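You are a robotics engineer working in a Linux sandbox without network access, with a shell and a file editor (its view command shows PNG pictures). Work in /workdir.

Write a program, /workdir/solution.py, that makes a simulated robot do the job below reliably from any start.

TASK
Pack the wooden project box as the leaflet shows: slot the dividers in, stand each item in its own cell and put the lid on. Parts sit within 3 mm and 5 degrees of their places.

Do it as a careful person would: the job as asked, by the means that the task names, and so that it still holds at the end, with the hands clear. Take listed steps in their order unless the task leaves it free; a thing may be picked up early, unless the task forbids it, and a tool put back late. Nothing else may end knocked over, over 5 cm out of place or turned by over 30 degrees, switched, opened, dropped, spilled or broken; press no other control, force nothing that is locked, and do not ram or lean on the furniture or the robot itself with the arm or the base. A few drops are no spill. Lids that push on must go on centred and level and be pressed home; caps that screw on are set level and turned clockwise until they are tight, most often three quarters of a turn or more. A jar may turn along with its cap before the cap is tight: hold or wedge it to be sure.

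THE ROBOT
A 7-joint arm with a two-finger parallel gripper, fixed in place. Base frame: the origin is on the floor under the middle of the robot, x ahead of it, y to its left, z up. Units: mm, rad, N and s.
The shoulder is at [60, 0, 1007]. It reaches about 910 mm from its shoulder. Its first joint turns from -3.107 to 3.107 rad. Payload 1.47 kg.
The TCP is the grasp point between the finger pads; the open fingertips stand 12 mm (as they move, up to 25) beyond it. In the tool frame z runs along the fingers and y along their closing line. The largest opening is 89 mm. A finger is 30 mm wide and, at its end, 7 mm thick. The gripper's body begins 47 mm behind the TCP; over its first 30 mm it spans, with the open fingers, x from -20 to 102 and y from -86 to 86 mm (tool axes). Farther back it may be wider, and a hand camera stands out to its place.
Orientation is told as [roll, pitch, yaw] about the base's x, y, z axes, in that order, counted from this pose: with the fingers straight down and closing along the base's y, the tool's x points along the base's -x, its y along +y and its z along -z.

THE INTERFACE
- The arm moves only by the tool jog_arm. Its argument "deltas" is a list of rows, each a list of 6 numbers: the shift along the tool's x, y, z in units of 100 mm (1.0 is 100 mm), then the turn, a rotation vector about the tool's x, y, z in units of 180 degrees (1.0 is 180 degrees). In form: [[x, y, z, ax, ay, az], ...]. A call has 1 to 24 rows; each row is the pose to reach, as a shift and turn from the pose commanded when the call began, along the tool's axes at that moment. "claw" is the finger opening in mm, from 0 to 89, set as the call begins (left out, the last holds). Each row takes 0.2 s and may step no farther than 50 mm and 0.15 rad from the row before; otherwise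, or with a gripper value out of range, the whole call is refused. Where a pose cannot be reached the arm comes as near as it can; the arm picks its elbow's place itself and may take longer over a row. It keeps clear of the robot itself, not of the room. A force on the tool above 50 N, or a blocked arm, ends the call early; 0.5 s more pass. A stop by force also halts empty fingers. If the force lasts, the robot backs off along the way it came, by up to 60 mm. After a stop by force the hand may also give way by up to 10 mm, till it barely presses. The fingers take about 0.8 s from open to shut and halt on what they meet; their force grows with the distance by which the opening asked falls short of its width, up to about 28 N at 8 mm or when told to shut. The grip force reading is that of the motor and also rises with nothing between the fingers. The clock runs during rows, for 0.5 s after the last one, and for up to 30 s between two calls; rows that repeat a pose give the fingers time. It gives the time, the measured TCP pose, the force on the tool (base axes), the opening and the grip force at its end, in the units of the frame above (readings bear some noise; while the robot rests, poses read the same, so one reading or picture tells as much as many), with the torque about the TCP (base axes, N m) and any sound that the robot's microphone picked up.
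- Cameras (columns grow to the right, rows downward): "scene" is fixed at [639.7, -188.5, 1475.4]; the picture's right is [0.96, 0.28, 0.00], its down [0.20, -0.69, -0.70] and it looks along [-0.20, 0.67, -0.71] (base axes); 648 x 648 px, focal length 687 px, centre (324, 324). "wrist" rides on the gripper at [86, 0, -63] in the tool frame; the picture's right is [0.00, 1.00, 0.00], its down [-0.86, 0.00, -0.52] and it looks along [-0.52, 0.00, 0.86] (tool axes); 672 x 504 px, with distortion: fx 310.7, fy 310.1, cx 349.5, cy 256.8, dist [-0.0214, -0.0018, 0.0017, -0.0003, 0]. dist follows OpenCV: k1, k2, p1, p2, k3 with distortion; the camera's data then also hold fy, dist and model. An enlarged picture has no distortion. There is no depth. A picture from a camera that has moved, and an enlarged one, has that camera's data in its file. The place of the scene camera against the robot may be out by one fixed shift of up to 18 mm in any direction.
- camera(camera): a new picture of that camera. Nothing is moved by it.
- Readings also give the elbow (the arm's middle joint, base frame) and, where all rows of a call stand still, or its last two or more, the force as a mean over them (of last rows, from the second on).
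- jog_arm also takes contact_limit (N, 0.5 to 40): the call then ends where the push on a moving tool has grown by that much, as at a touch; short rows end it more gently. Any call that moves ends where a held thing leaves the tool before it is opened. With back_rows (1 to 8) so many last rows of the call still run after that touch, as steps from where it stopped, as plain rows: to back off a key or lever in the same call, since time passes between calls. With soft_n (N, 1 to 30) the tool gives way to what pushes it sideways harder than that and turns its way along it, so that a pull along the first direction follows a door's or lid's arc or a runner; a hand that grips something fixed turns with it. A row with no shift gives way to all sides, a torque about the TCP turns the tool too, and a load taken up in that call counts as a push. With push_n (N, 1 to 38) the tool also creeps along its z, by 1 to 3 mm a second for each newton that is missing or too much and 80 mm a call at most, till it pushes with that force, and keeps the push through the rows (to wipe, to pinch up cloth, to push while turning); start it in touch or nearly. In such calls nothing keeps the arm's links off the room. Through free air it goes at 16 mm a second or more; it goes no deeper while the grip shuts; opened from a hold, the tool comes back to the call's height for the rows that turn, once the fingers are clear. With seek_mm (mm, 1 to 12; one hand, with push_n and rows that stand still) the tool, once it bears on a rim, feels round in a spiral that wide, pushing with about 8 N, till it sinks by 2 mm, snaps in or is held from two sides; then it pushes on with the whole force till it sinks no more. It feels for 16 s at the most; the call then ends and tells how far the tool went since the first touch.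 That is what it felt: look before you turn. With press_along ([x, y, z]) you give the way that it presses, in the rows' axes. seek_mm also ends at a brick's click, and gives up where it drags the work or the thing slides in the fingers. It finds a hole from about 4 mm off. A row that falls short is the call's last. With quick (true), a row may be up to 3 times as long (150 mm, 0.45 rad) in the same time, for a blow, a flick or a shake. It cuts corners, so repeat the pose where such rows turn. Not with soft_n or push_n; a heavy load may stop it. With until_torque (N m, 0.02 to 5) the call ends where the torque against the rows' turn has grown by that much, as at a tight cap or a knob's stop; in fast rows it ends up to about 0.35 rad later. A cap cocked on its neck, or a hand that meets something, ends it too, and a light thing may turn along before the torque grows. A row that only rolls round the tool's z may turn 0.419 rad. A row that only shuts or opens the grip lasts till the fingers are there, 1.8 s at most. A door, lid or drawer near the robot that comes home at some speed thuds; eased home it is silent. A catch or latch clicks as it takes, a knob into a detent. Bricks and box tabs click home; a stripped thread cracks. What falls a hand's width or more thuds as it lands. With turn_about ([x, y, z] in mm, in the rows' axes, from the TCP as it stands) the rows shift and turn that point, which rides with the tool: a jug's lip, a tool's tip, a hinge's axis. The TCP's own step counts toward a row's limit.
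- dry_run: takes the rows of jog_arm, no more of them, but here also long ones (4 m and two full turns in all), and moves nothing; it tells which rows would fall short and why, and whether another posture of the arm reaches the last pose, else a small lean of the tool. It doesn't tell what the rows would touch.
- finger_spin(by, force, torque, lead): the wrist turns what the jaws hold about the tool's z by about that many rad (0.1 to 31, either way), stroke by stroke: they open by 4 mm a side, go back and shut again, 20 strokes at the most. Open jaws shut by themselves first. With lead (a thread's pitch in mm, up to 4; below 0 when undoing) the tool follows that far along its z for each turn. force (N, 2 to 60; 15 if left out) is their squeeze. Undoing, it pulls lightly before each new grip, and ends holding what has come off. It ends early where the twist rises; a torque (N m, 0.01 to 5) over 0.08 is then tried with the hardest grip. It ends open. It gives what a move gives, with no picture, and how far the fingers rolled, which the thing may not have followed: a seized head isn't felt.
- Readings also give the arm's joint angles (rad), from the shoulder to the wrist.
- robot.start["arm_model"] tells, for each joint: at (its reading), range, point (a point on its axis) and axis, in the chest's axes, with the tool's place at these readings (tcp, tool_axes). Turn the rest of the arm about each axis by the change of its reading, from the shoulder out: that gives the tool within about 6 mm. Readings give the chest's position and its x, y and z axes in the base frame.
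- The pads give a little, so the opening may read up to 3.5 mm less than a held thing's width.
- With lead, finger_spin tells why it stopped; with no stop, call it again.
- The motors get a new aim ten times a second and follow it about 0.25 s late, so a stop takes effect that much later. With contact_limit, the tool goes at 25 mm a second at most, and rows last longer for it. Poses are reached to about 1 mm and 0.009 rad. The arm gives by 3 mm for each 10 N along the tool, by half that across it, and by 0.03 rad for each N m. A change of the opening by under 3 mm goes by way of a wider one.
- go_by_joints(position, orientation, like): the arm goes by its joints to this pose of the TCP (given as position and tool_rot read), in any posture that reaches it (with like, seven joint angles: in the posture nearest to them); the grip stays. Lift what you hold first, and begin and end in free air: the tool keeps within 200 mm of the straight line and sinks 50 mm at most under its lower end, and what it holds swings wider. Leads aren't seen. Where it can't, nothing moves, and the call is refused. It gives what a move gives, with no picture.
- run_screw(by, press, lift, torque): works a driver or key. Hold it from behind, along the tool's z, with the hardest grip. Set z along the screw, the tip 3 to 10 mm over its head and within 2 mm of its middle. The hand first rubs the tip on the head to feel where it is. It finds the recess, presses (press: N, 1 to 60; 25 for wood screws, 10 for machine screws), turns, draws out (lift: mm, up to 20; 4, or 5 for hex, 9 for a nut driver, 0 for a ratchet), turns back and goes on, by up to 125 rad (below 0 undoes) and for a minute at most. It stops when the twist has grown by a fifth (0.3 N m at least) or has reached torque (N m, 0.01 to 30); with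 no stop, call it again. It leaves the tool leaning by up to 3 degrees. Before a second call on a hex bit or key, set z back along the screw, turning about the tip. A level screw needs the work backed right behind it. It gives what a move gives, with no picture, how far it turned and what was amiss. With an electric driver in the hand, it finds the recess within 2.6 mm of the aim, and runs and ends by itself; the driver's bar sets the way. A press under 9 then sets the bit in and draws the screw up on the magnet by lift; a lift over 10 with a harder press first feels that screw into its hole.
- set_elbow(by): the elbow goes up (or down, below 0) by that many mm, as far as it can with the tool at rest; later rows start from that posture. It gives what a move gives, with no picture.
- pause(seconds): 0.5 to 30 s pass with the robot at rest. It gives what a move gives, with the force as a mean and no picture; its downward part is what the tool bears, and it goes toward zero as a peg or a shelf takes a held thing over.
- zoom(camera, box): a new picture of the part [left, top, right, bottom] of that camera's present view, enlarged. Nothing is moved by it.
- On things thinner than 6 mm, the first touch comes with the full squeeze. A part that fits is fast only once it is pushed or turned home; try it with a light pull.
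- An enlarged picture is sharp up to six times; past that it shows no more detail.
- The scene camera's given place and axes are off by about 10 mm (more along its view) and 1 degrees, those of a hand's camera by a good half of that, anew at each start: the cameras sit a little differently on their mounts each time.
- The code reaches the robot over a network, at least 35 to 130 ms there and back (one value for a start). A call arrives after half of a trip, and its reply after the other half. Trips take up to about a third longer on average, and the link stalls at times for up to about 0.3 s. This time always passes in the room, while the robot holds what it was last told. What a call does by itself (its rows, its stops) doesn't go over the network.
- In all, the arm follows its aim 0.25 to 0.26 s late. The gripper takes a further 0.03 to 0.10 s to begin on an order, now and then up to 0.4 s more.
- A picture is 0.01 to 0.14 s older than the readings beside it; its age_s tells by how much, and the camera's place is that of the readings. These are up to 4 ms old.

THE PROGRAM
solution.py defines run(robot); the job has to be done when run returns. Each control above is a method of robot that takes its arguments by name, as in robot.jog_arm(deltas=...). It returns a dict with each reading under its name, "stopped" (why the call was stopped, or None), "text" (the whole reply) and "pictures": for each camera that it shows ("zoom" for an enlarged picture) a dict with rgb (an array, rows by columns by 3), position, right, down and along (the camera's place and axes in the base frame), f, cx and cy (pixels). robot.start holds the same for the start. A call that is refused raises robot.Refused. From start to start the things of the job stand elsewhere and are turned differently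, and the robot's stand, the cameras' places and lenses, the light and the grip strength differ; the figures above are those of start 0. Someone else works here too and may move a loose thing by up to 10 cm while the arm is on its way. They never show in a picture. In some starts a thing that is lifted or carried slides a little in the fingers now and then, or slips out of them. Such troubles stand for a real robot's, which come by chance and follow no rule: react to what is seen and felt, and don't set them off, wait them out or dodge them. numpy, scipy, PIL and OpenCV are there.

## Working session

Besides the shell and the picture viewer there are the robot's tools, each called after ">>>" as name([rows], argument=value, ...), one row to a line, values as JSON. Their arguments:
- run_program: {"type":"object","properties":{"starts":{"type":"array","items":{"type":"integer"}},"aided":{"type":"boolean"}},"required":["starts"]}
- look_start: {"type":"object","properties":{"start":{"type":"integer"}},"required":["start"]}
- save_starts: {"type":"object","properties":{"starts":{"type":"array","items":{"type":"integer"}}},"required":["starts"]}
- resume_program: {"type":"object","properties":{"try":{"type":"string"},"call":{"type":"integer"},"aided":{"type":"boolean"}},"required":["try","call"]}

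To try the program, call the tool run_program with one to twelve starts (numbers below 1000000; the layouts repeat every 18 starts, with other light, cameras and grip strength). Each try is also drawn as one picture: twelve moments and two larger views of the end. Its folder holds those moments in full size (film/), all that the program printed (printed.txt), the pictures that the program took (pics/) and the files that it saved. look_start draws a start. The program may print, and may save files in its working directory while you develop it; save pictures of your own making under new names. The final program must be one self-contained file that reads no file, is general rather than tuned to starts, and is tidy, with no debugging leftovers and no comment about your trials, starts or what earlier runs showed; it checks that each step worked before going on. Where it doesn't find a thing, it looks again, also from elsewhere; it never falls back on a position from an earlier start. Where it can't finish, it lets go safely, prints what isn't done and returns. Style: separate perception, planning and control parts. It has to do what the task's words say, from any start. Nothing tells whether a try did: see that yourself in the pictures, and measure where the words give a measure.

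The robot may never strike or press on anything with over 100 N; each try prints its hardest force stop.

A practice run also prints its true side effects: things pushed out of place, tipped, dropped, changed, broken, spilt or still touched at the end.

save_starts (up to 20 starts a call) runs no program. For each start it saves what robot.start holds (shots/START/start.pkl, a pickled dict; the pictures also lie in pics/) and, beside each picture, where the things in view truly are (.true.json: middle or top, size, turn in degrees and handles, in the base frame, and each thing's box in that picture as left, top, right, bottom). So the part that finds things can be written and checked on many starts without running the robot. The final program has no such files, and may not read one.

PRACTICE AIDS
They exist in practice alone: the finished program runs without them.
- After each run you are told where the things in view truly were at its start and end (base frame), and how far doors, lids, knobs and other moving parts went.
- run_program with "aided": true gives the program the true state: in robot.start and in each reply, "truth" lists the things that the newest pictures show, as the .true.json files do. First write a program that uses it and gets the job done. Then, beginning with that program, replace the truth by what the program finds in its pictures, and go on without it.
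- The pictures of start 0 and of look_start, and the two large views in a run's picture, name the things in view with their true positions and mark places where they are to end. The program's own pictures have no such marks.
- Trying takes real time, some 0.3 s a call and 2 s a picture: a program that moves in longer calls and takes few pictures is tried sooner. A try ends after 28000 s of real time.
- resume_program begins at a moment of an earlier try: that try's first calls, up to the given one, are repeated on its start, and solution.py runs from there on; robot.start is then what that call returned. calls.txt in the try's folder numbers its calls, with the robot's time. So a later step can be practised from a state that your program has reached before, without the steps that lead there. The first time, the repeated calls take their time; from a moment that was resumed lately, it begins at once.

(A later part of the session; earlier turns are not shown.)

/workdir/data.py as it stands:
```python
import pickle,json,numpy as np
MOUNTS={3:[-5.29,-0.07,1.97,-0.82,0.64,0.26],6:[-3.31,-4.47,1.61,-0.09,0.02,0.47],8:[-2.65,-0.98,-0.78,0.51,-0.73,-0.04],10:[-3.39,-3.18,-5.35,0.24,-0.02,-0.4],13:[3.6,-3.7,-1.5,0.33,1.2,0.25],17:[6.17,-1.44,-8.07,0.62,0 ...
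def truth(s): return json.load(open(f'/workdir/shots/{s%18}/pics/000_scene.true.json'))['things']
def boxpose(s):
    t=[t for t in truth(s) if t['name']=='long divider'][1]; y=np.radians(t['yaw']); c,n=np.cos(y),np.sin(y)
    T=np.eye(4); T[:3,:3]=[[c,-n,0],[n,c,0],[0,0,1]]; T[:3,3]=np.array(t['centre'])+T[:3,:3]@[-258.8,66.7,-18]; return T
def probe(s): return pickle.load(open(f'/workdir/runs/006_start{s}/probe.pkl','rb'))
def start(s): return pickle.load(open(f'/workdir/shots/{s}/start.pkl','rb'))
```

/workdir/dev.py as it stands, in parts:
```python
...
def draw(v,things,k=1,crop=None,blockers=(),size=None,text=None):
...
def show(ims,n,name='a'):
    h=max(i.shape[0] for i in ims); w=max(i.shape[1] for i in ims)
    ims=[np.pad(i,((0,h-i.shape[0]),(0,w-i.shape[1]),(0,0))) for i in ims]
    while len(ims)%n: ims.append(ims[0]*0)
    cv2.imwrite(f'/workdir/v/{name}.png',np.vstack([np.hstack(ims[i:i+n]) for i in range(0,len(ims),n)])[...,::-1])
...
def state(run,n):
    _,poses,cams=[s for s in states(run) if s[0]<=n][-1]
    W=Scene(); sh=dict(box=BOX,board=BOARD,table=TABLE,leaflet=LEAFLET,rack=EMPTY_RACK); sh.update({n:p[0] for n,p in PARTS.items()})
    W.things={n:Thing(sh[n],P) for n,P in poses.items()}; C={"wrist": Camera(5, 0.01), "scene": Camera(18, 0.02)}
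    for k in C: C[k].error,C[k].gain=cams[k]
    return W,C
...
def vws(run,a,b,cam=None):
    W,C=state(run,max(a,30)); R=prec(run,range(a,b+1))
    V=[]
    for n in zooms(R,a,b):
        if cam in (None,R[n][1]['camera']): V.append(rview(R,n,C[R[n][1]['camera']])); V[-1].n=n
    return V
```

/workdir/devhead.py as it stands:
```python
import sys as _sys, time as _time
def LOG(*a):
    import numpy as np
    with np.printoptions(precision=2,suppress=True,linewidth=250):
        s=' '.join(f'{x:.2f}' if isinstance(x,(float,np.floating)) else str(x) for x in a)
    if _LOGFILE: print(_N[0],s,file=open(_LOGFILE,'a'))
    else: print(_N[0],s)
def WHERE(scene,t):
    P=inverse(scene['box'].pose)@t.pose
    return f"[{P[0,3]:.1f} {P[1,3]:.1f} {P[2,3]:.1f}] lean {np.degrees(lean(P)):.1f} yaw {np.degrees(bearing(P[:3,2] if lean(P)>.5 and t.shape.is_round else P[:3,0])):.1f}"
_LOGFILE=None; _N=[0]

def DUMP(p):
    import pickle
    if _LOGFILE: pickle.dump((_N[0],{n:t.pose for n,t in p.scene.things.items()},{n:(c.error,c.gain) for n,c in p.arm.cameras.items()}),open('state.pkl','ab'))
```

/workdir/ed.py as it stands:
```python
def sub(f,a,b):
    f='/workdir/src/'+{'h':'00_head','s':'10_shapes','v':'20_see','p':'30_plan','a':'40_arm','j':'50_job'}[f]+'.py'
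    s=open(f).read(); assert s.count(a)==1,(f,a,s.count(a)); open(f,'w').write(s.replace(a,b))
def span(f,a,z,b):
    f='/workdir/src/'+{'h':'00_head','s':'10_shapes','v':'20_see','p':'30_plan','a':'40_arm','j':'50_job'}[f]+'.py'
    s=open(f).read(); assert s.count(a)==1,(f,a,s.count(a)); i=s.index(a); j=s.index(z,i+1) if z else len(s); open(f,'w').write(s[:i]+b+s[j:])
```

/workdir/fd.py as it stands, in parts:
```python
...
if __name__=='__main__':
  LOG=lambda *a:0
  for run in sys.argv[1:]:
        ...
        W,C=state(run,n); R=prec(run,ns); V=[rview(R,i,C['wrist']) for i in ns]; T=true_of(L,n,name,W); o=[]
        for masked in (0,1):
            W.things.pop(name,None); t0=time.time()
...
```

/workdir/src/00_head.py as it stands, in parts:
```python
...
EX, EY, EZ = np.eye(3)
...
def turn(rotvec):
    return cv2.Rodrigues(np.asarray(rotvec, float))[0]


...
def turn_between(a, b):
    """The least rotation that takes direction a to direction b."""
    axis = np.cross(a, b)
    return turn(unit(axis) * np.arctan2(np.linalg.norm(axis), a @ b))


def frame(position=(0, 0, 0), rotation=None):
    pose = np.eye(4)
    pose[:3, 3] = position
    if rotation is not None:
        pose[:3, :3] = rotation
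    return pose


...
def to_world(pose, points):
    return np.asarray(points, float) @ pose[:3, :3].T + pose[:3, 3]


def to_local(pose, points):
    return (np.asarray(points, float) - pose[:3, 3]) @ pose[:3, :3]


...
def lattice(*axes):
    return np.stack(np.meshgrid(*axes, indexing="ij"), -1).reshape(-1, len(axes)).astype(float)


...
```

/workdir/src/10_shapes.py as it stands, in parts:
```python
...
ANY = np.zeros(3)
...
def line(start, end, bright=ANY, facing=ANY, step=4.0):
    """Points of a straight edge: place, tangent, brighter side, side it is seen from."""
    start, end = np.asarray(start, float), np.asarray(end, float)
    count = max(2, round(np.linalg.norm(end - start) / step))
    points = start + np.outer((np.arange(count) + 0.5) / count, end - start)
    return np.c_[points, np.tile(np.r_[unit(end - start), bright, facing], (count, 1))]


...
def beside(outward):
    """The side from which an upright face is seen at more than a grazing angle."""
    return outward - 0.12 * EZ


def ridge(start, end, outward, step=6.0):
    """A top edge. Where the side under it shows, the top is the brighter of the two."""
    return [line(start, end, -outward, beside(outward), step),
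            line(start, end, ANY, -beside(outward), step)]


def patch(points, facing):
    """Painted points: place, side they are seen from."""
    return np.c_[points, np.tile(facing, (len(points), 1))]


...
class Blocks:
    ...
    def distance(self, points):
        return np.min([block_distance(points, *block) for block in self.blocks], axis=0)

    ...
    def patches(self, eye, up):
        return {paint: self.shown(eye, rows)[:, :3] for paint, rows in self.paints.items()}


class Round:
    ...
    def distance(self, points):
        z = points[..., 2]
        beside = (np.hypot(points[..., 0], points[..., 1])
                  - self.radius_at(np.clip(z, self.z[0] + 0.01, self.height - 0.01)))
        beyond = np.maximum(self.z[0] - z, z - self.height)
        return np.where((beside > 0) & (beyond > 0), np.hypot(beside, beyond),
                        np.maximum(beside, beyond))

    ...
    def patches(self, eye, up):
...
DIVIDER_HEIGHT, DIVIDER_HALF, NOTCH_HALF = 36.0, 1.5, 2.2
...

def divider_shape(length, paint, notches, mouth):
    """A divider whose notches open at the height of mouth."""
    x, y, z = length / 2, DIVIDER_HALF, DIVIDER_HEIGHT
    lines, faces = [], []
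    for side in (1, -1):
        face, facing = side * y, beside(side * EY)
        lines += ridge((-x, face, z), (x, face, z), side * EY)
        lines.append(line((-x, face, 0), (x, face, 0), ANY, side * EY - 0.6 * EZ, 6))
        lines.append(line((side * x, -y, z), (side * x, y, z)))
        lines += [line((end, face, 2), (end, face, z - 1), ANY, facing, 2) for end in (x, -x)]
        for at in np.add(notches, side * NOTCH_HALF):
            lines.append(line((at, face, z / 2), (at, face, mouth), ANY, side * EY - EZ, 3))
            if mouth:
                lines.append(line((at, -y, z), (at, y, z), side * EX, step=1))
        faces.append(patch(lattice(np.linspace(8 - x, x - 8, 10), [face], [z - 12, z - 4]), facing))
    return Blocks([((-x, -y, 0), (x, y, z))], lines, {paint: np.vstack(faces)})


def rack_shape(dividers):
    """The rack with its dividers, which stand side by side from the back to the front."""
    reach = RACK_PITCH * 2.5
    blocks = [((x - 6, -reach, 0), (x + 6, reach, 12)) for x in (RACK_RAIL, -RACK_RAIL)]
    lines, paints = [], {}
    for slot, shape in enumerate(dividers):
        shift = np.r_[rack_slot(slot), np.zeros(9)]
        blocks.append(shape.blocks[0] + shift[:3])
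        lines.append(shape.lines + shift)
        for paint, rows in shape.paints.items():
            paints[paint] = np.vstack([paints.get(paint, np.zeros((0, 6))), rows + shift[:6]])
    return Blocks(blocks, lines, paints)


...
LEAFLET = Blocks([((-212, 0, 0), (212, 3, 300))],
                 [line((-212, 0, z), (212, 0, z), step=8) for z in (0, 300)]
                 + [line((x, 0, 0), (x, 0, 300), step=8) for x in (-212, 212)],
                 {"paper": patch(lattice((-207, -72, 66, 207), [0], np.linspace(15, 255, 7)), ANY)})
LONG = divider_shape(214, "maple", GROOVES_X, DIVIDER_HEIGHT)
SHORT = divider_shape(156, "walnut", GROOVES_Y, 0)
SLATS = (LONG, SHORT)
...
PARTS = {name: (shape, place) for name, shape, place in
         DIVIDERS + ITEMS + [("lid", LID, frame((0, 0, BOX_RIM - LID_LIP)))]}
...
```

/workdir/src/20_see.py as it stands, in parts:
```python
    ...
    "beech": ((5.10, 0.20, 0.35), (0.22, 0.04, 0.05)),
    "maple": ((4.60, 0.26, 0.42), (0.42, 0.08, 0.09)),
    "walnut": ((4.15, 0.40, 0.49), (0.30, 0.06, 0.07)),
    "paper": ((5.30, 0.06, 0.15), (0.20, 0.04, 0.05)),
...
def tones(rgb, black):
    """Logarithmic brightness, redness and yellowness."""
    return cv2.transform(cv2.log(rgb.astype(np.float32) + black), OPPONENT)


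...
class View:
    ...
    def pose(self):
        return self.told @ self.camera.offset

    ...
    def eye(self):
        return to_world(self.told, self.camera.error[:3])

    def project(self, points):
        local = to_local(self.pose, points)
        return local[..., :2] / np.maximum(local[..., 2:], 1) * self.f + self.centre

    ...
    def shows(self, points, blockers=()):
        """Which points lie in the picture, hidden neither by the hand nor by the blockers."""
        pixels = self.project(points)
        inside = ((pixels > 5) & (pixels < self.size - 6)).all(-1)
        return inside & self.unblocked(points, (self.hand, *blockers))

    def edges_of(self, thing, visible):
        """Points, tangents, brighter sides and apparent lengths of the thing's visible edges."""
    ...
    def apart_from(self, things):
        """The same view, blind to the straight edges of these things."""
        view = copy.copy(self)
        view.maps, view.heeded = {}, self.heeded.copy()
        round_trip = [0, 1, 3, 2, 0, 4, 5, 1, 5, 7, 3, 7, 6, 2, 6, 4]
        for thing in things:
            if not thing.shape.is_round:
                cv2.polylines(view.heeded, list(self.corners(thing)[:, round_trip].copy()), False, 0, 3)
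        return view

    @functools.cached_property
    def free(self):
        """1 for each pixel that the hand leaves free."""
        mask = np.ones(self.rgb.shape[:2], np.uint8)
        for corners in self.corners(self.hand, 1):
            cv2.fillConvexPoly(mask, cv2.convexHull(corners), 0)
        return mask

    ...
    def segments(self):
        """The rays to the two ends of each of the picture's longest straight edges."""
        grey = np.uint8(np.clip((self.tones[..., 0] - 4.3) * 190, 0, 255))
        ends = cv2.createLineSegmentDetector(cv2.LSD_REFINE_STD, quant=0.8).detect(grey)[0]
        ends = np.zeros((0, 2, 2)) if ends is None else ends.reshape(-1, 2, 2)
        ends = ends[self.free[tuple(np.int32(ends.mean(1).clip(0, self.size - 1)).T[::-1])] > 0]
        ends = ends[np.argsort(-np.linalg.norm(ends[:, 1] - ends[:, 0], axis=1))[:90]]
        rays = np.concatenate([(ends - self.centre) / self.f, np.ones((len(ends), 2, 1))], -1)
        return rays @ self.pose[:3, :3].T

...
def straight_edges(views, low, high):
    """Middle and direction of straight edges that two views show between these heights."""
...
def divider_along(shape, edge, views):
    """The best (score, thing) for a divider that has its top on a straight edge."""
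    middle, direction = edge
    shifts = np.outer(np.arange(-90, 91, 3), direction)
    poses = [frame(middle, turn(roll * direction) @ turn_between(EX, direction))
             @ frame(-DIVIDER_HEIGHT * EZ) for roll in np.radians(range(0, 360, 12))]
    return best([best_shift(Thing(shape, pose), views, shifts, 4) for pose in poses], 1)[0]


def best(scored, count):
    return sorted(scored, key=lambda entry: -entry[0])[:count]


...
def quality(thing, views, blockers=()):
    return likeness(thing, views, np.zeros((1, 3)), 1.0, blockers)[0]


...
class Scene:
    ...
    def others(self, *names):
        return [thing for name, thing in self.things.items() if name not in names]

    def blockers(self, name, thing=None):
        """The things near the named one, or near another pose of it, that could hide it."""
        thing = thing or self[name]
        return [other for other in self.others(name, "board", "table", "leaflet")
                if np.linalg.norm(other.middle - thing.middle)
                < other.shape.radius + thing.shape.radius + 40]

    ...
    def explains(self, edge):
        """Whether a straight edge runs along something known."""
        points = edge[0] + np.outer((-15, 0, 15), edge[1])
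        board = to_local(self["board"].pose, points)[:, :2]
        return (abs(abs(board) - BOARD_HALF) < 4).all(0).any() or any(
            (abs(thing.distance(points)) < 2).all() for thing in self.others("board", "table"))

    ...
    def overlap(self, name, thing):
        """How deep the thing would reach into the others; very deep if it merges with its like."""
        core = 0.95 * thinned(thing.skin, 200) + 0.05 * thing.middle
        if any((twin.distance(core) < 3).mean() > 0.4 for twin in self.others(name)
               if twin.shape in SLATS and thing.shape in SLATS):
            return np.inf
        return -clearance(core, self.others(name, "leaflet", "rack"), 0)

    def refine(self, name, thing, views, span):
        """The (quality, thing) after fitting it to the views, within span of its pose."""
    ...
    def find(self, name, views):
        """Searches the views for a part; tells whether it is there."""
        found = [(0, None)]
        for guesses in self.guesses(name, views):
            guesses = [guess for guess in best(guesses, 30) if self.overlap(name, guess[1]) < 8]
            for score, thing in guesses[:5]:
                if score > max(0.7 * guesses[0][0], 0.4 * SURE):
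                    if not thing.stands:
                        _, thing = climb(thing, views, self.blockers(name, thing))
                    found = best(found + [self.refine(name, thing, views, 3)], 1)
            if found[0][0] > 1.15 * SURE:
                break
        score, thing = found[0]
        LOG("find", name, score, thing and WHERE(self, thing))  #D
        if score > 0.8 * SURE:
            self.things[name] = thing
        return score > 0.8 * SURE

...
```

```bash
cd /workdir && cat >> dev.py <<'E'
def quiet():
    global LOG
    LOG=lambda *a:0
E
sed -i 's/  LOG=lambda \*a:0/  quiet()/' fd.py; timeout 560 python3 fd.py 012_start5 012_start7 2>&1 | sed 's/array//g' | head -14; grep ^012 /tmp/a.txt | sed 's/array//g'
```

```text
012_start5 45 long divider 1 3 [([35., 10., 44.]), ([ 44.,   9., 108.])] | 0.65 err 0 4s | 0.62 err 0 4s
012_start5 198 long divider 1 3 [([218.,  18.,  17.])] | 0.66 err 2 4s | 0.56 err 2 4s
012_start5 243 long divider 2 3 [([147., -17.,   9.]), ([147., -14., 106.])] | none | none
012_start5 257 long divider 2 5 [([147., -17.,   9.])] | 0.43 err 8 7s | 0.41 err 8 6s
012_start7 46 long divider 1 3 [([90., -7., 89.]), ([ 92.,  -6., 108.])] | 0.71 err 1 4s | 0.56 err 1 4s
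012_start7 72 long divider 1 3 [([ 1., 25., 23.])] | 0.68 err 2 4s | 0.64 err 2 4s
012_start7 86 long divider 1 5 [([ 1., 25., 23.])] | 0.47 err 115 6s | 0.68 err 2 6s
012_start7 96 long divider 1 3 [([ 1., 25., 23.])] | 0.64 err 2 4s | 0.65 err 1 4s
012_start7 112 long divider 1 5 [([ 1., 25., 23.])] | 0.70 err 1 6s | 0.67 err 1 6s
012_start7 126 long divider 1 5 [([ 1., 25., 23.])] | 0.49 err 420 7s | 0.57 err 2 7s
012_start7 142 long divider 1 5 [([ 1., 25., 23.])] | 0.73 err 3 6s | 0.65 err 2 6s
012_start7 152 long divider 1 3 [([ 1., 25., 23.])] | 0.52 err 80 4s | 0.65 err 1 3s
012_start7 168 long divider 1 5 [([ 1., 25., 23.])] | 0.69 err 1 7s | 0.67 err 1 6s
012_start7 184 long divider 1 5 [([ 1., 25., 23.])] | 0.49 err 419 7s | 0.42 err 536 6s
012_start1 45 long divider 1 3 [([91.,  4., 72.]), ([ 80.,  -3., 108.])] | 0.45 err 139 4s | 0.48 err 0 4s
012_start2 47 long divider 1 3 [([ 57., -13.,  71.]), ([ 73.,  -1., 107.])] | 0.64 err 1 4s | 0.55 err 1 4s
012_start4 46 long divider 1 3 [([54.,  5., 66.]), ([ 61.,   6., 109.])] | 0.72 err 1 4s | 0.64 err 1 4s
012_start4 89 long divider 2 3 [([175., -64.,  62.]), ([138., -64., 107.])] | 0.64 err 2 5s | 0.57 err 2 5s
012_start4 134 short divider 1 3 [([ 223., -131.,   12.]), ([ 218., -111.,  106.])] | none | 0.42 err 11 4s
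012_start4 144 short divider 1 5 [([ 223., -131.,   12.])] | 0.54 err 66 5s | none
012_start4 156 short divider 1 3 [([ 223., -131.,   12.])] | 0.54 err 253 4s | 0.52 err 233 3s
012_start4 282 short divider 1 2 [([119., -35.,  63.]), ([-52.,   6.,  93.]), ([-52.,   4.,  56.])] | 0.74 err 109 2s | 0.48 err 116 2s
012_start4 296 short divider 1 5 [([119., -35.,  63.])] | none | 0.54 err 138 5s
012_start4 304 short divider 1 3 [([119., -35.,  63.])] | 0.63 err 144 4s | none
012_start4 320 short divider 1 5 [([119., -35.,  63.])] | none | none
012_start4 330 short divider 1 5 [([119., -35.,  63.])] | 0.50 err 142 6s | none
```

```bash
cd /workdir && cat > k.py <<'E'
from dev import *
ims=[]
for run,n,c in (('012_start5',243,(147,-17,9)),('012_start4',134,(223,-131,12)),('012_start4',304,(119,-35,63))):
    W,C=state(run,n); V=vws(run,n-5,n)
    ims+=[draw(v,[],crop=(to_world(W['box'].pose,c),170),size=420) for v in V]
show(ims,3)
E
python3 k.py
```

```text
(no output)
```

View /workdir/v/a.png

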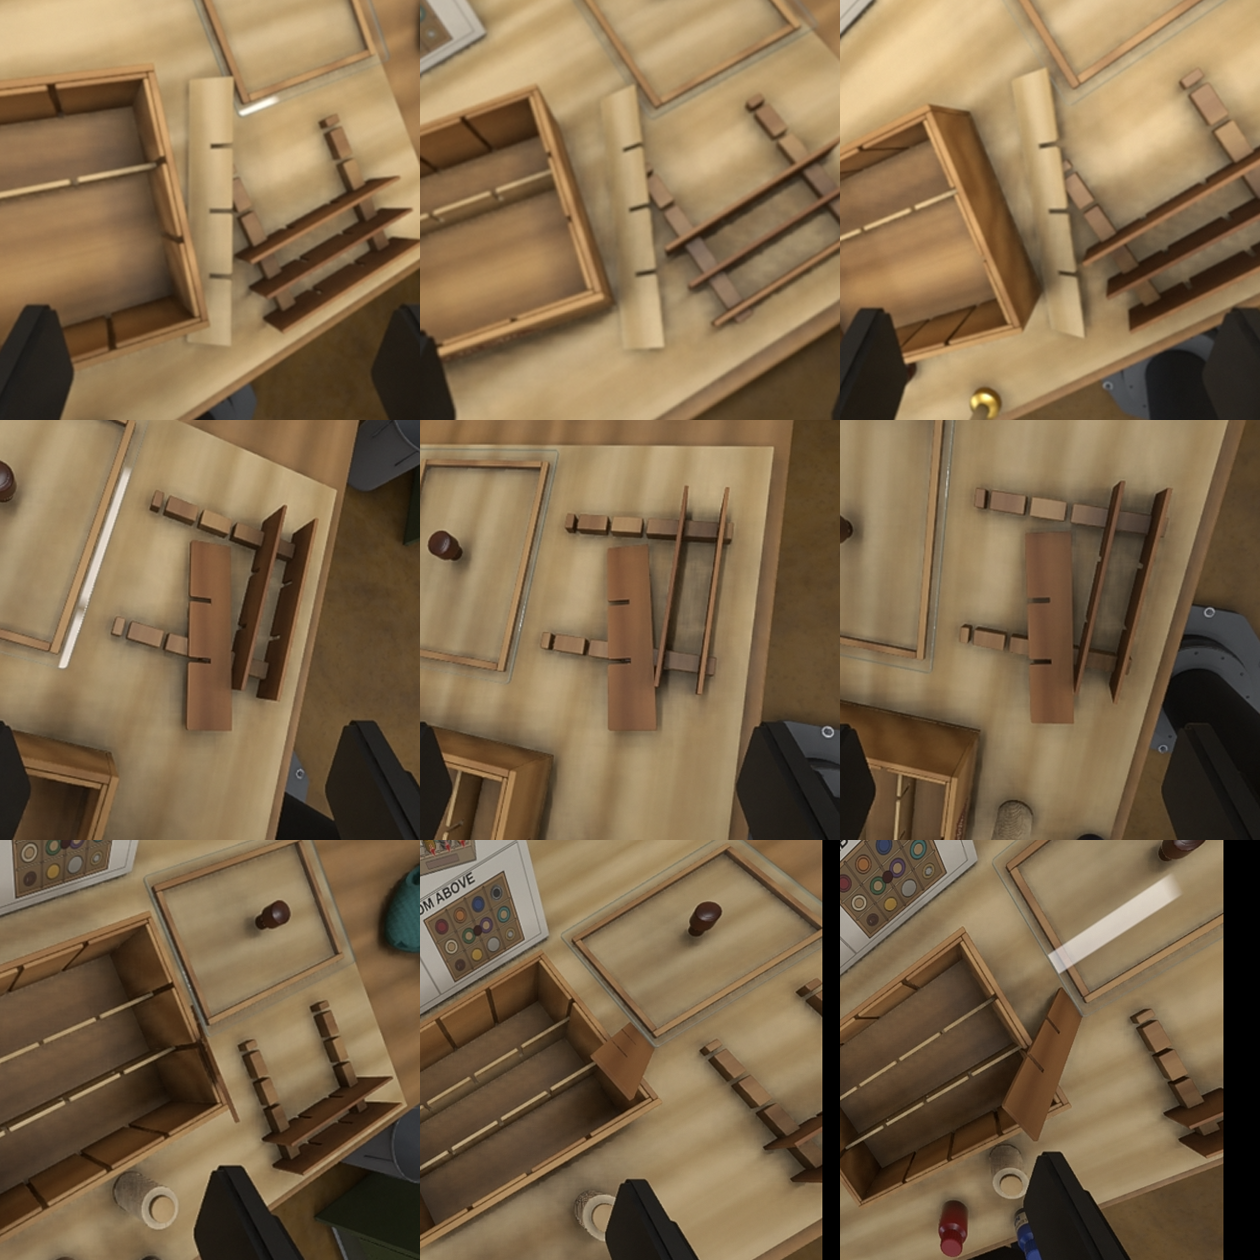

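```bash
cd /workdir && cat > k.py <<'E'
from dev import *
quiet()
for run,n,m,name in (('012_start5',243,264,'long divider 2'),('012_start4',134,163,'short divider 1'),('012_start4',156,163,'short divider 1'),('012_start1',45,52,'long divider 1')):
    t=state(run,m)[0][name]; W,C=state(run,n); V=vws(run,n-5,n); W.things.pop(name,None); B=W.blockers(name,t)
    U=[v.apart_from(W.others('table')) for v in V]
    print(run,n,[round(float(quality(t,[v],B)),2) for v in V+U], W.overlap(name,t), W.refine(name,t,U,3)[0])
    for v in V:
        for p,sp in t.shape.patches(to_local(t.pose,v.eye),EZ).items():
            sp=to_world(t.pose,sp); sp=sp[v.shows(sp,B)]; px=v.project(sp).astype(int)
            if len(px): print('  ',np.median(tones(cv2.blur(v.rgb,(3,3))*v.camera.gain,20)[px[:,1],px[:,0]],0),end='')
    fl=W['box'].pose[2,3]; E=[e for e in straight_edges(V,fl-15,fl+130) if not W.explains(e)]
    print('\n  ',len(E),[(i,round(float(divider_along(t.shape,e,U)[0]),2),round(float(np.linalg.norm(divider_along(t.shape,e,U)[1].middle-t.middle)))) for i,e in enumerate(E) if t.distance(e[0]+np.outer((-20,20),e[1])).max()<4][:8])
    print('  ',[(round(float(s),2),round(float(W.overlap(name,g)),0)) for s,g in best([divider_along(t.shape,e,U) for e in E[:80]],12)])
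E
python3 k.py
```

```text
012_start5 243 [0.57, 0.45, 0.45, 0.49, 0.41, 0.42] 0.43882461650480487 0.41038232286642284
   [5.19 0.18 0.32]   [5.16 0.17 0.32]   [5.22 0.17 0.32]
   112 [(8, 0.52, 25), (14, 0.54, 25), (28, 0.4, 17), (54, 0.39, 20), (56, 0.37, 16)]
   [(0.58, 0.0), (0.56, 4.0), (0.54, 10.0), (0.52, 10.0), (0.47, 4.0), (0.45, 0.0), (0.44, 0.0), (0.43, 4.0), (0.42, 0.0), (0.42, 4.0), (0.4, 0.0), (0.4, 4.0)]
012_start4 134 [0.51, 0.46, 0.5, 0.44, 0.43, 0.44] 0 0.420257251999204
   [4.77 0.35 0.43]   [4.78 0.34 0.41]   [4.69 0.33 0.4 ]
   168 []
   [(0.44, 4.0), (0.43, 0.0), (0.43, 4.0), (0.43, 20.0), (0.42, 20.0), (0.42, 0.0), (0.4, 20.0), (0.4, 0.0), (0.39, 0.0), (0.39, 0.0), (0.38, 4.0), (0.37, 1.0)]
012_start4 156 [0.52, 0.57, 0.53, 0.46, 0.48, 0.48] 0 0.4421809277588165
   [4.77 0.36 0.46]   [4.74 0.36 0.46]   [4.75 0.36 0.45]
   133 [(35, 0.55, 3)]
   [(0.57, 3.0), (0.55, 0.0), (0.51, 1.0), (0.5, 20.0), (0.43, 0.0), (0.41, 4.0), (0.41, 4.0), (0.37, 0.0), (0.36, 0.0), (0.31, 4.0), (0.29, 2.0), (0.27, 0.0)]
012_start1 45 [0.54, 0.51, 0.56, 0.41, 0.42, 0.5] 0 0.41587142153029927
   [5.23 0.15 0.31]   [5.32 0.14 0.3 ]   [5.17 0.17 0.33]
   127 [(13, 0.52, 2), (19, 0.53, 2), (20, 0.54, 1), (38, 0.52, 2), (106, 0.53, 1), (125, 0.52, 1)]
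   [(0.57, 4.0), (0.54, 1.0), (0.54, 0.0), (0.53, 0.0), (0.52, 2.0), (0.52, 2.0), (0.49, 0.0), (0.49, 4.0), (0.44, 10.0), (0.43, 4.0), (0.42, 0.0), (0.42, 8.0)]
```

```bash
cd /workdir && cat > k.py <<'E'
from dev import *
ims=[]
for run,n in (('012_start4',134),('012_start4',304)):
  for v in vws(run,n-5,n):
    im=v.rgb.copy()
    for a,b in v.project(v.eye+300*v.segments).round().astype(int): cv2.line(im,tuple(map(int,a)),tuple(map(int,b)),(0,255,0),1)
    ims.append(cv2.resize(im,None,fx=.7,fy=.7,interpolation=cv2.INTER_AREA))
show(ims,3)
E
python3 k.py
```

```text
(no output)
```

View /workdir/v/a.png

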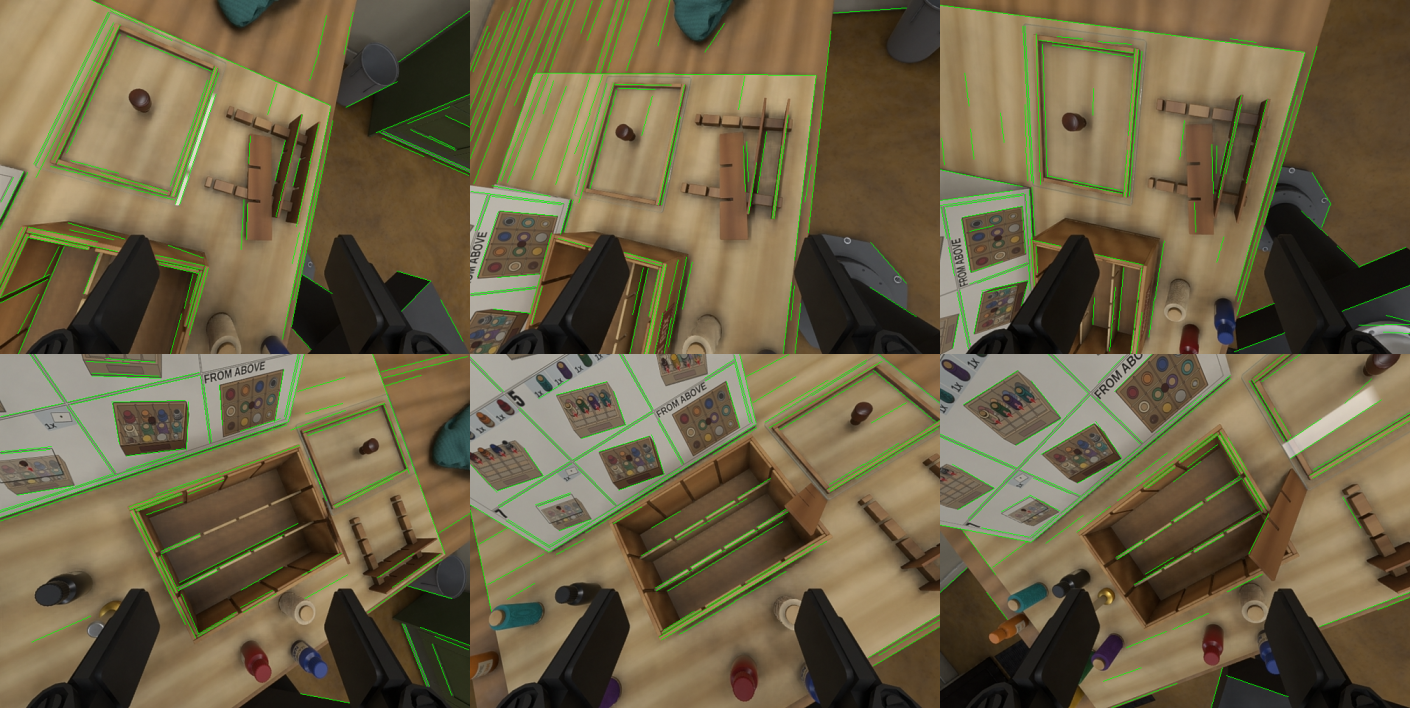

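```bash
cd /workdir && cat > e.py <<'E'
from ed import *
sub('v','''    "maple": ((4.60, 0.26, 0.42), (0.42, 0.08, 0.09)),
    "walnut": ((4.15, 0.40, 0.49), (0.30, 0.06, 0.07)),''','''    "maple": ((4.55, 0.27, 0.43), (0.40, 0.075, 0.08)),
    "lit maple": ((5.10, 0.18, 0.33), (0.28, 0.05, 0.05)),
    "walnut": ((4.15, 0.40, 0.49), (0.30, 0.06, 0.07)),
    "lit walnut": ((4.62, 0.36, 0.44), (0.28, 0.05, 0.06)),''')
sub('v','''        """The same view, blind to the straight edges of these things."""
        view = copy.copy(self)
        view.maps, view.heeded = {}, self.heeded.copy()
        round_trip = [0, 1, 3, 2, 0, 4, 5, 1, 5, 7, 3, 7, 6, 2, 6, 4]
        for thing in things:
            if not thing.shape.is_round:
                cv2.polylines(view.heeded, list(self.corners(thing)[:, round_trip].copy()), False, 0, 3)
        return view
''','''        """The same view, blind to the straight edges of these things and to the leaflet's print."""
        view = copy.copy(self)
        view.maps, view.heeded = {}, self.heeded.copy()
        along_all_edges = [0, 1, 3, 2, 0, 4, 5, 1, 5, 7, 3, 7, 6, 2, 6, 4]
        for thing in things:
            for corners in () if thing.shape.is_round else self.corners(thing):
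                cv2.polylines(view.heeded, [corners[along_all_edges]], False, 0, 3)
                if thing.shape is LEAFLET:
                    cv2.fillConvexPoly(view.heeded, cv2.convexHull(corners), 0)
        return view
''')
sub('v','''        ends = ends[self.free[tuple(np.int32(ends.mean(1).clip(0, self.size - 1)).T[::-1])] > 0]
        ends = ends[np.argsort(-np.linalg.norm(ends[:, 1] - ends[:, 0], axis=1))[:90]]
''','''        columns, rows = np.int32(np.linspace(ends[:, 0], ends[:, 1], 9).clip(0, self.size - 1)).T
        ends = ends[(self.free * self.heeded)[rows, columns].mean(1) > 0.4]
        ends = ends[np.argsort(-np.linalg.norm(ends[:, 1] - ends[:, 0], axis=1))[:130]]
''')
sub('v','''    """The best (score, thing) for a divider that has its top on a straight edge."""
    middle, direction = edge
    shifts = np.outer(np.arange(-90, 91, 3), direction)
    poses = [frame(middle, turn(roll * direction) @ turn_between(EX, direction))
             @ frame(-DIVIDER_HEIGHT * EZ) for roll in np.radians(range(0, 360, 12))]
''','''    """The best (score, thing) for a divider that has its top or its foot on a straight edge."""
    middle, direction = edge
    shifts = np.outer(np.arange(-90, 91, 3), direction)
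    poses = [frame(middle, turn(roll * direction) @ turn_between(EX, direction)) @ frame(-z * EZ)
             for roll in np.radians(range(0, 360, 12)) for z in (0, DIVIDER_HEIGHT)]
''')
sub('v','''        found = [(0, None)]
''','''        found = [(0, None)]
        if PARTS[name][0] in SLATS:
            views = [view.apart_from(self.others(name, "table")) for view in views]
''')
span('s','def divider_shape(','def rack_shape','''class Slat(Blocks):
    """A divider whose notches open at the height of mouth. A face that is turned up is lit."""

    def __init__(self, length, paint, notches, mouth):
        x, y, z = length / 2, DIVIDER_HALF, DIVIDER_HEIGHT
        lines, faces = [], []
        for side in (1, -1):
            face, facing = side * y, beside(side * EY)
            lines += ridge((-x, face, z), (x, face, z), side * EY)
            lines.append(line((-x, face, 0), (x, face, 0), ANY, side * EY - 0.6 * EZ, 6))
            lines.append(line((side * x, -y, z), (side * x, y, z)))
            lines += [line((end, face, 2), (end, face, z - 1), ANY, facing, 2) for end in (x, -x)]
            for at in np.add(notches, side * NOTCH_HALF):
                lines.append(line((at, face, z / 2), (at, face, mouth), ANY, side * EY - EZ, 3))
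                if mouth:
                    lines.append(line((at, -y, z), (at, y, z), side * EX, step=1))
            spots = lattice(np.linspace(8 - x, x - 8, 10), [face], [z - 12, z - 4])
            faces.append(patch(spots, facing))
        super().__init__([((-x, -y, 0), (x, y, z))], lines, {paint: np.vstack(faces)})

    def patches(self, eye, up):
        light = "lit " if np.sign(eye[1]) * up[1] > 0.5 else ""
        return {light + paint: spots for paint, spots in super().patches(eye, up).items()}


''')
sub('s','LONG = divider_shape(','LONG = Slat('); sub('s','SHORT = divider_shape(','SHORT = Slat(')
E
python3 e.py; sed -i 's/for masked in (0,1)/for masked in (0,)/' fd.py; (timeout 560 python3 fd.py 012_start1 012_start2 012_start4 > /tmp/a.txt 2>&1 &) ; timeout 560 python3 fd.py 012_start5 012_start7 2>&1 | sed 's/array//g' ; sed 's/array//g' /tmp/a.txt
```

```text
012_start5 45 long divider 1 3 [([35., 10., 44.]), ([ 44.,   9., 108.])] | 0.77 err 0 8s
012_start5 198 long divider 1 3 [([218.,  18.,  17.])] | 0.66 err 2 8s
012_start5 243 long divider 2 3 [([147., -17.,   9.]), ([147., -14., 106.])] | 0.63 err 0 8s
012_start5 257 long divider 2 5 [([147., -17.,   9.])] | 0.44 err 8 12s
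012_start7 46 long divider 1 3 [([90., -7., 89.]), ([ 92.,  -6., 108.])] | 0.69 err 1 8s
012_start7 72 long divider 1 3 [([ 1., 25., 23.])] | 0.60 err 5 8s
012_start7 86 long divider 1 5 [([ 1., 25., 23.])] | 0.70 err 1 12s
012_start7 96 long divider 1 3 [([ 1., 25., 23.])] | 0.58 err 8 8s
012_start7 112 long divider 1 5 [([ 1., 25., 23.])] | 0.67 err 3 12s
012_start7 126 long divider 1 5 [([ 1., 25., 23.])] | 0.62 err 2 11s
012_start7 142 long divider 1 5 [([ 1., 25., 23.])] | 0.73 err 2 12s
012_start7 152 long divider 1 3 [([ 1., 25., 23.])] | 0.63 err 5 7s
012_start7 168 long divider 1 5 [([ 1., 25., 23.])] | 0.66 err 1 12s
012_start7 184 long divider 1 5 [([ 1., 25., 23.])] | none
012_start1 45 long divider 1 3 [([91.,  4., 72.]), ([ 80.,  -3., 108.])] | 0.75 err 0 8s
012_start2 47 long divider 1 3 [([ 57., -13.,  71.]), ([ 73.,  -1., 107.])] | 0.75 err 1 8s
012_start4 46 long divider 1 3 [([54.,  5., 66.]), ([ 61.,   6., 109.])] | 0.66 err 1 8s
012_start4 89 long divider 2 3 [([175., -64.,  62.]), ([138., -64., 107.])] | 0.61 err 1 8s
012_start4 134 short divider 1 3 [([ 223., -131.,   12.]), ([ 218., -111.,  106.])] | 0.60 err 11 7s
012_start4 144 short divider 1 5 [([ 223., -131.,   12.])] | 0.56 err 10 12s
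012_start4 156 short divider 1 3 [([ 223., -131.,   12.])] | 0.75 err 2 8s
012_start4 282 short divider 1 2 [([119., -35.,  63.]), ([-52.,   6.,  93.]), ([-52.,   4.,  56.])] | 0.48 err 116 1s
012_start4 296 short divider 1 5 [([119., -35.,  63.])] | 0.68 err 138 11s
012_start4 304 short divider 1 3 [([119., -35.,  63.])] | 0.55 err 141 6s
012_start4 320 short divider 1 5 [([119., -35.,  63.])] | 0.64 err 2 11s
012_start4 330 short divider 1 5 [([119., -35.,  63.])] | 0.34 err 637 10s
```

```bash
cd /workdir && cat > k.py <<'E'
from dev import *
ims=[]
for run,a,n in (('012_start4',129,134),('012_start4',287,296),('012_start4',299,304)):
    W,C=state(run,n); V=vws(run,a,n); name='short divider 1'; W.things.pop(name,None); W.find(name,V); t=W[name]; B=W.blockers(name)
    U=[v.apart_from(W.others(name,'table')) for v in V]
    print([(round(float(quality(t,[u],B)),2),len(u.edges_of(t,lambda p:u.shows(p,B))[0])) for u in U])
    ims+=([draw(v,[t],crop=(t.middle,130),size=410,blockers=B) for v in V if v.shows(t.middle[None])[0]]+[np.zeros((9,9,3),np.uint8)]*3)[:3]
show(ims,3)
E
python3 k.py
```

```text
0    refine short divider 1 [(0.57, '[217.9 -112.4 1.5] lean 90.0 yaw 11.3'), (0.56, '[218.9 -113.1 12.5] lean 91.9 yaw 11.9')]
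0    refine short divider 1 [(0.58, '[217.8 -113.3 1.5] lean 90.0 yaw 12.2'), (0.56, '[218.9 -113.1 12.3] lean 91.5 yaw 11.9')]
0    refine short divider 1 [(0.57, '[217.9 -112.2 1.5] lean 90.0 yaw 11.2'), (0.56, '[218.9 -113.1 12.4] lean 91.7 yaw 11.9')]
0    refine short divider 1 [(0.04, '[245.4 80.8 1.5] lean 90.0 yaw 177.9'), (0.19, '[242.0 121.1 22.9] lean 52.1 yaw -179.6')]
0    refine short divider 1 [(0.1, '[245.4 101.1 0.0] lean 0.0 yaw -0.4'), (0.32, '[242.2 117.5 18.4] lean 43.2 yaw 0.2')]
0 find short divider 1 0.58 [217.8 -113.3 1.5] lean 90.0 yaw 12.2
[(0.52, 91), (0.54, 110), (0.5, 105)]
0    refine short divider 1 [(0.71, '[-8.2 -90.7 0.0] lean 0.0 yaw -179.4'), (0.55, '[-5.0 -89.7 -8.3] lean 9.5 yaw -179.9')]
0    refine short divider 1 [(0.56, '[-5.8 -89.6 0.0] lean 0.0 yaw 179.7'), (0.56, '[-3.7 -88.1 -3.4] lean 5.9 yaw -179.6')]
0    refine short divider 1 [(0.18, '[25.7 82.0 0.0] lean 0.0 yaw -176.3'), (0.06, '[26.1 87.4 34.8] lean 10.1 yaw -179.4')]
0    refine short divider 1 [(0.0, '[18.6 82.2 0.0] lean 0.0 yaw -179.6'), (0.21, '[19.8 95.6 49.9] lean 39.3 yaw 179.8')]
0    refine short divider 1 [(0.0, '[12.9 83.1 0.0] lean 0.0 yaw 180.0'), (0.09, '[16.7 92.8 38.6] lean 27.5 yaw -179.4')]
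0 find short divider 1 0.71 [-8.2 -90.7 0.0] lean 0.0 yaw -179.4
[(0.0, 0), (0.72, 56), (0.73, 56), (0.56, 56), (0.0, 0)]
0    refine short divider 1 [(0.02, '[-24.3 94.4 0.0] lean 0.0 yaw 174.5'), (0.03, '[-20.1 99.3 25.9] lean 12.3 yaw 175.3')]
0    refine short divider 1 [(0.54, '[-17.0 -89.4 0.0] lean 0.0 yaw -179.9'), (0.46, '[-15.6 -87.5 -2.0] lean 3.2 yaw -179.9')]
0    refine short divider 1 [(0.54, '[-16.4 -89.4 0.0] lean 0.0 yaw -180.0'), (0.42, '[-13.4 -92.0 9.3] lean 8.1 yaw 178.7')]
0    refine short divider 1 [(0.1, '[112.6 -17.8 1.5] lean 90.0 yaw -166.2'), (0.36, '[114.2 -18.5 67.7] lean 100.7 yaw -158.3')]
0    refine short divider 1 [(0.53, '[-29.0 -89.4 0.0] lean 0.0 yaw -179.9'), (0.46, '[-28.3 -93.8 9.9] lean 7.3 yaw 179.9')]
0 find short divider 1 0.54 [-17.0 -89.4 0.0] lean 0.0 yaw -179.9
[(0.0, 0), (0.54, 56), (0.0, 0)]
```

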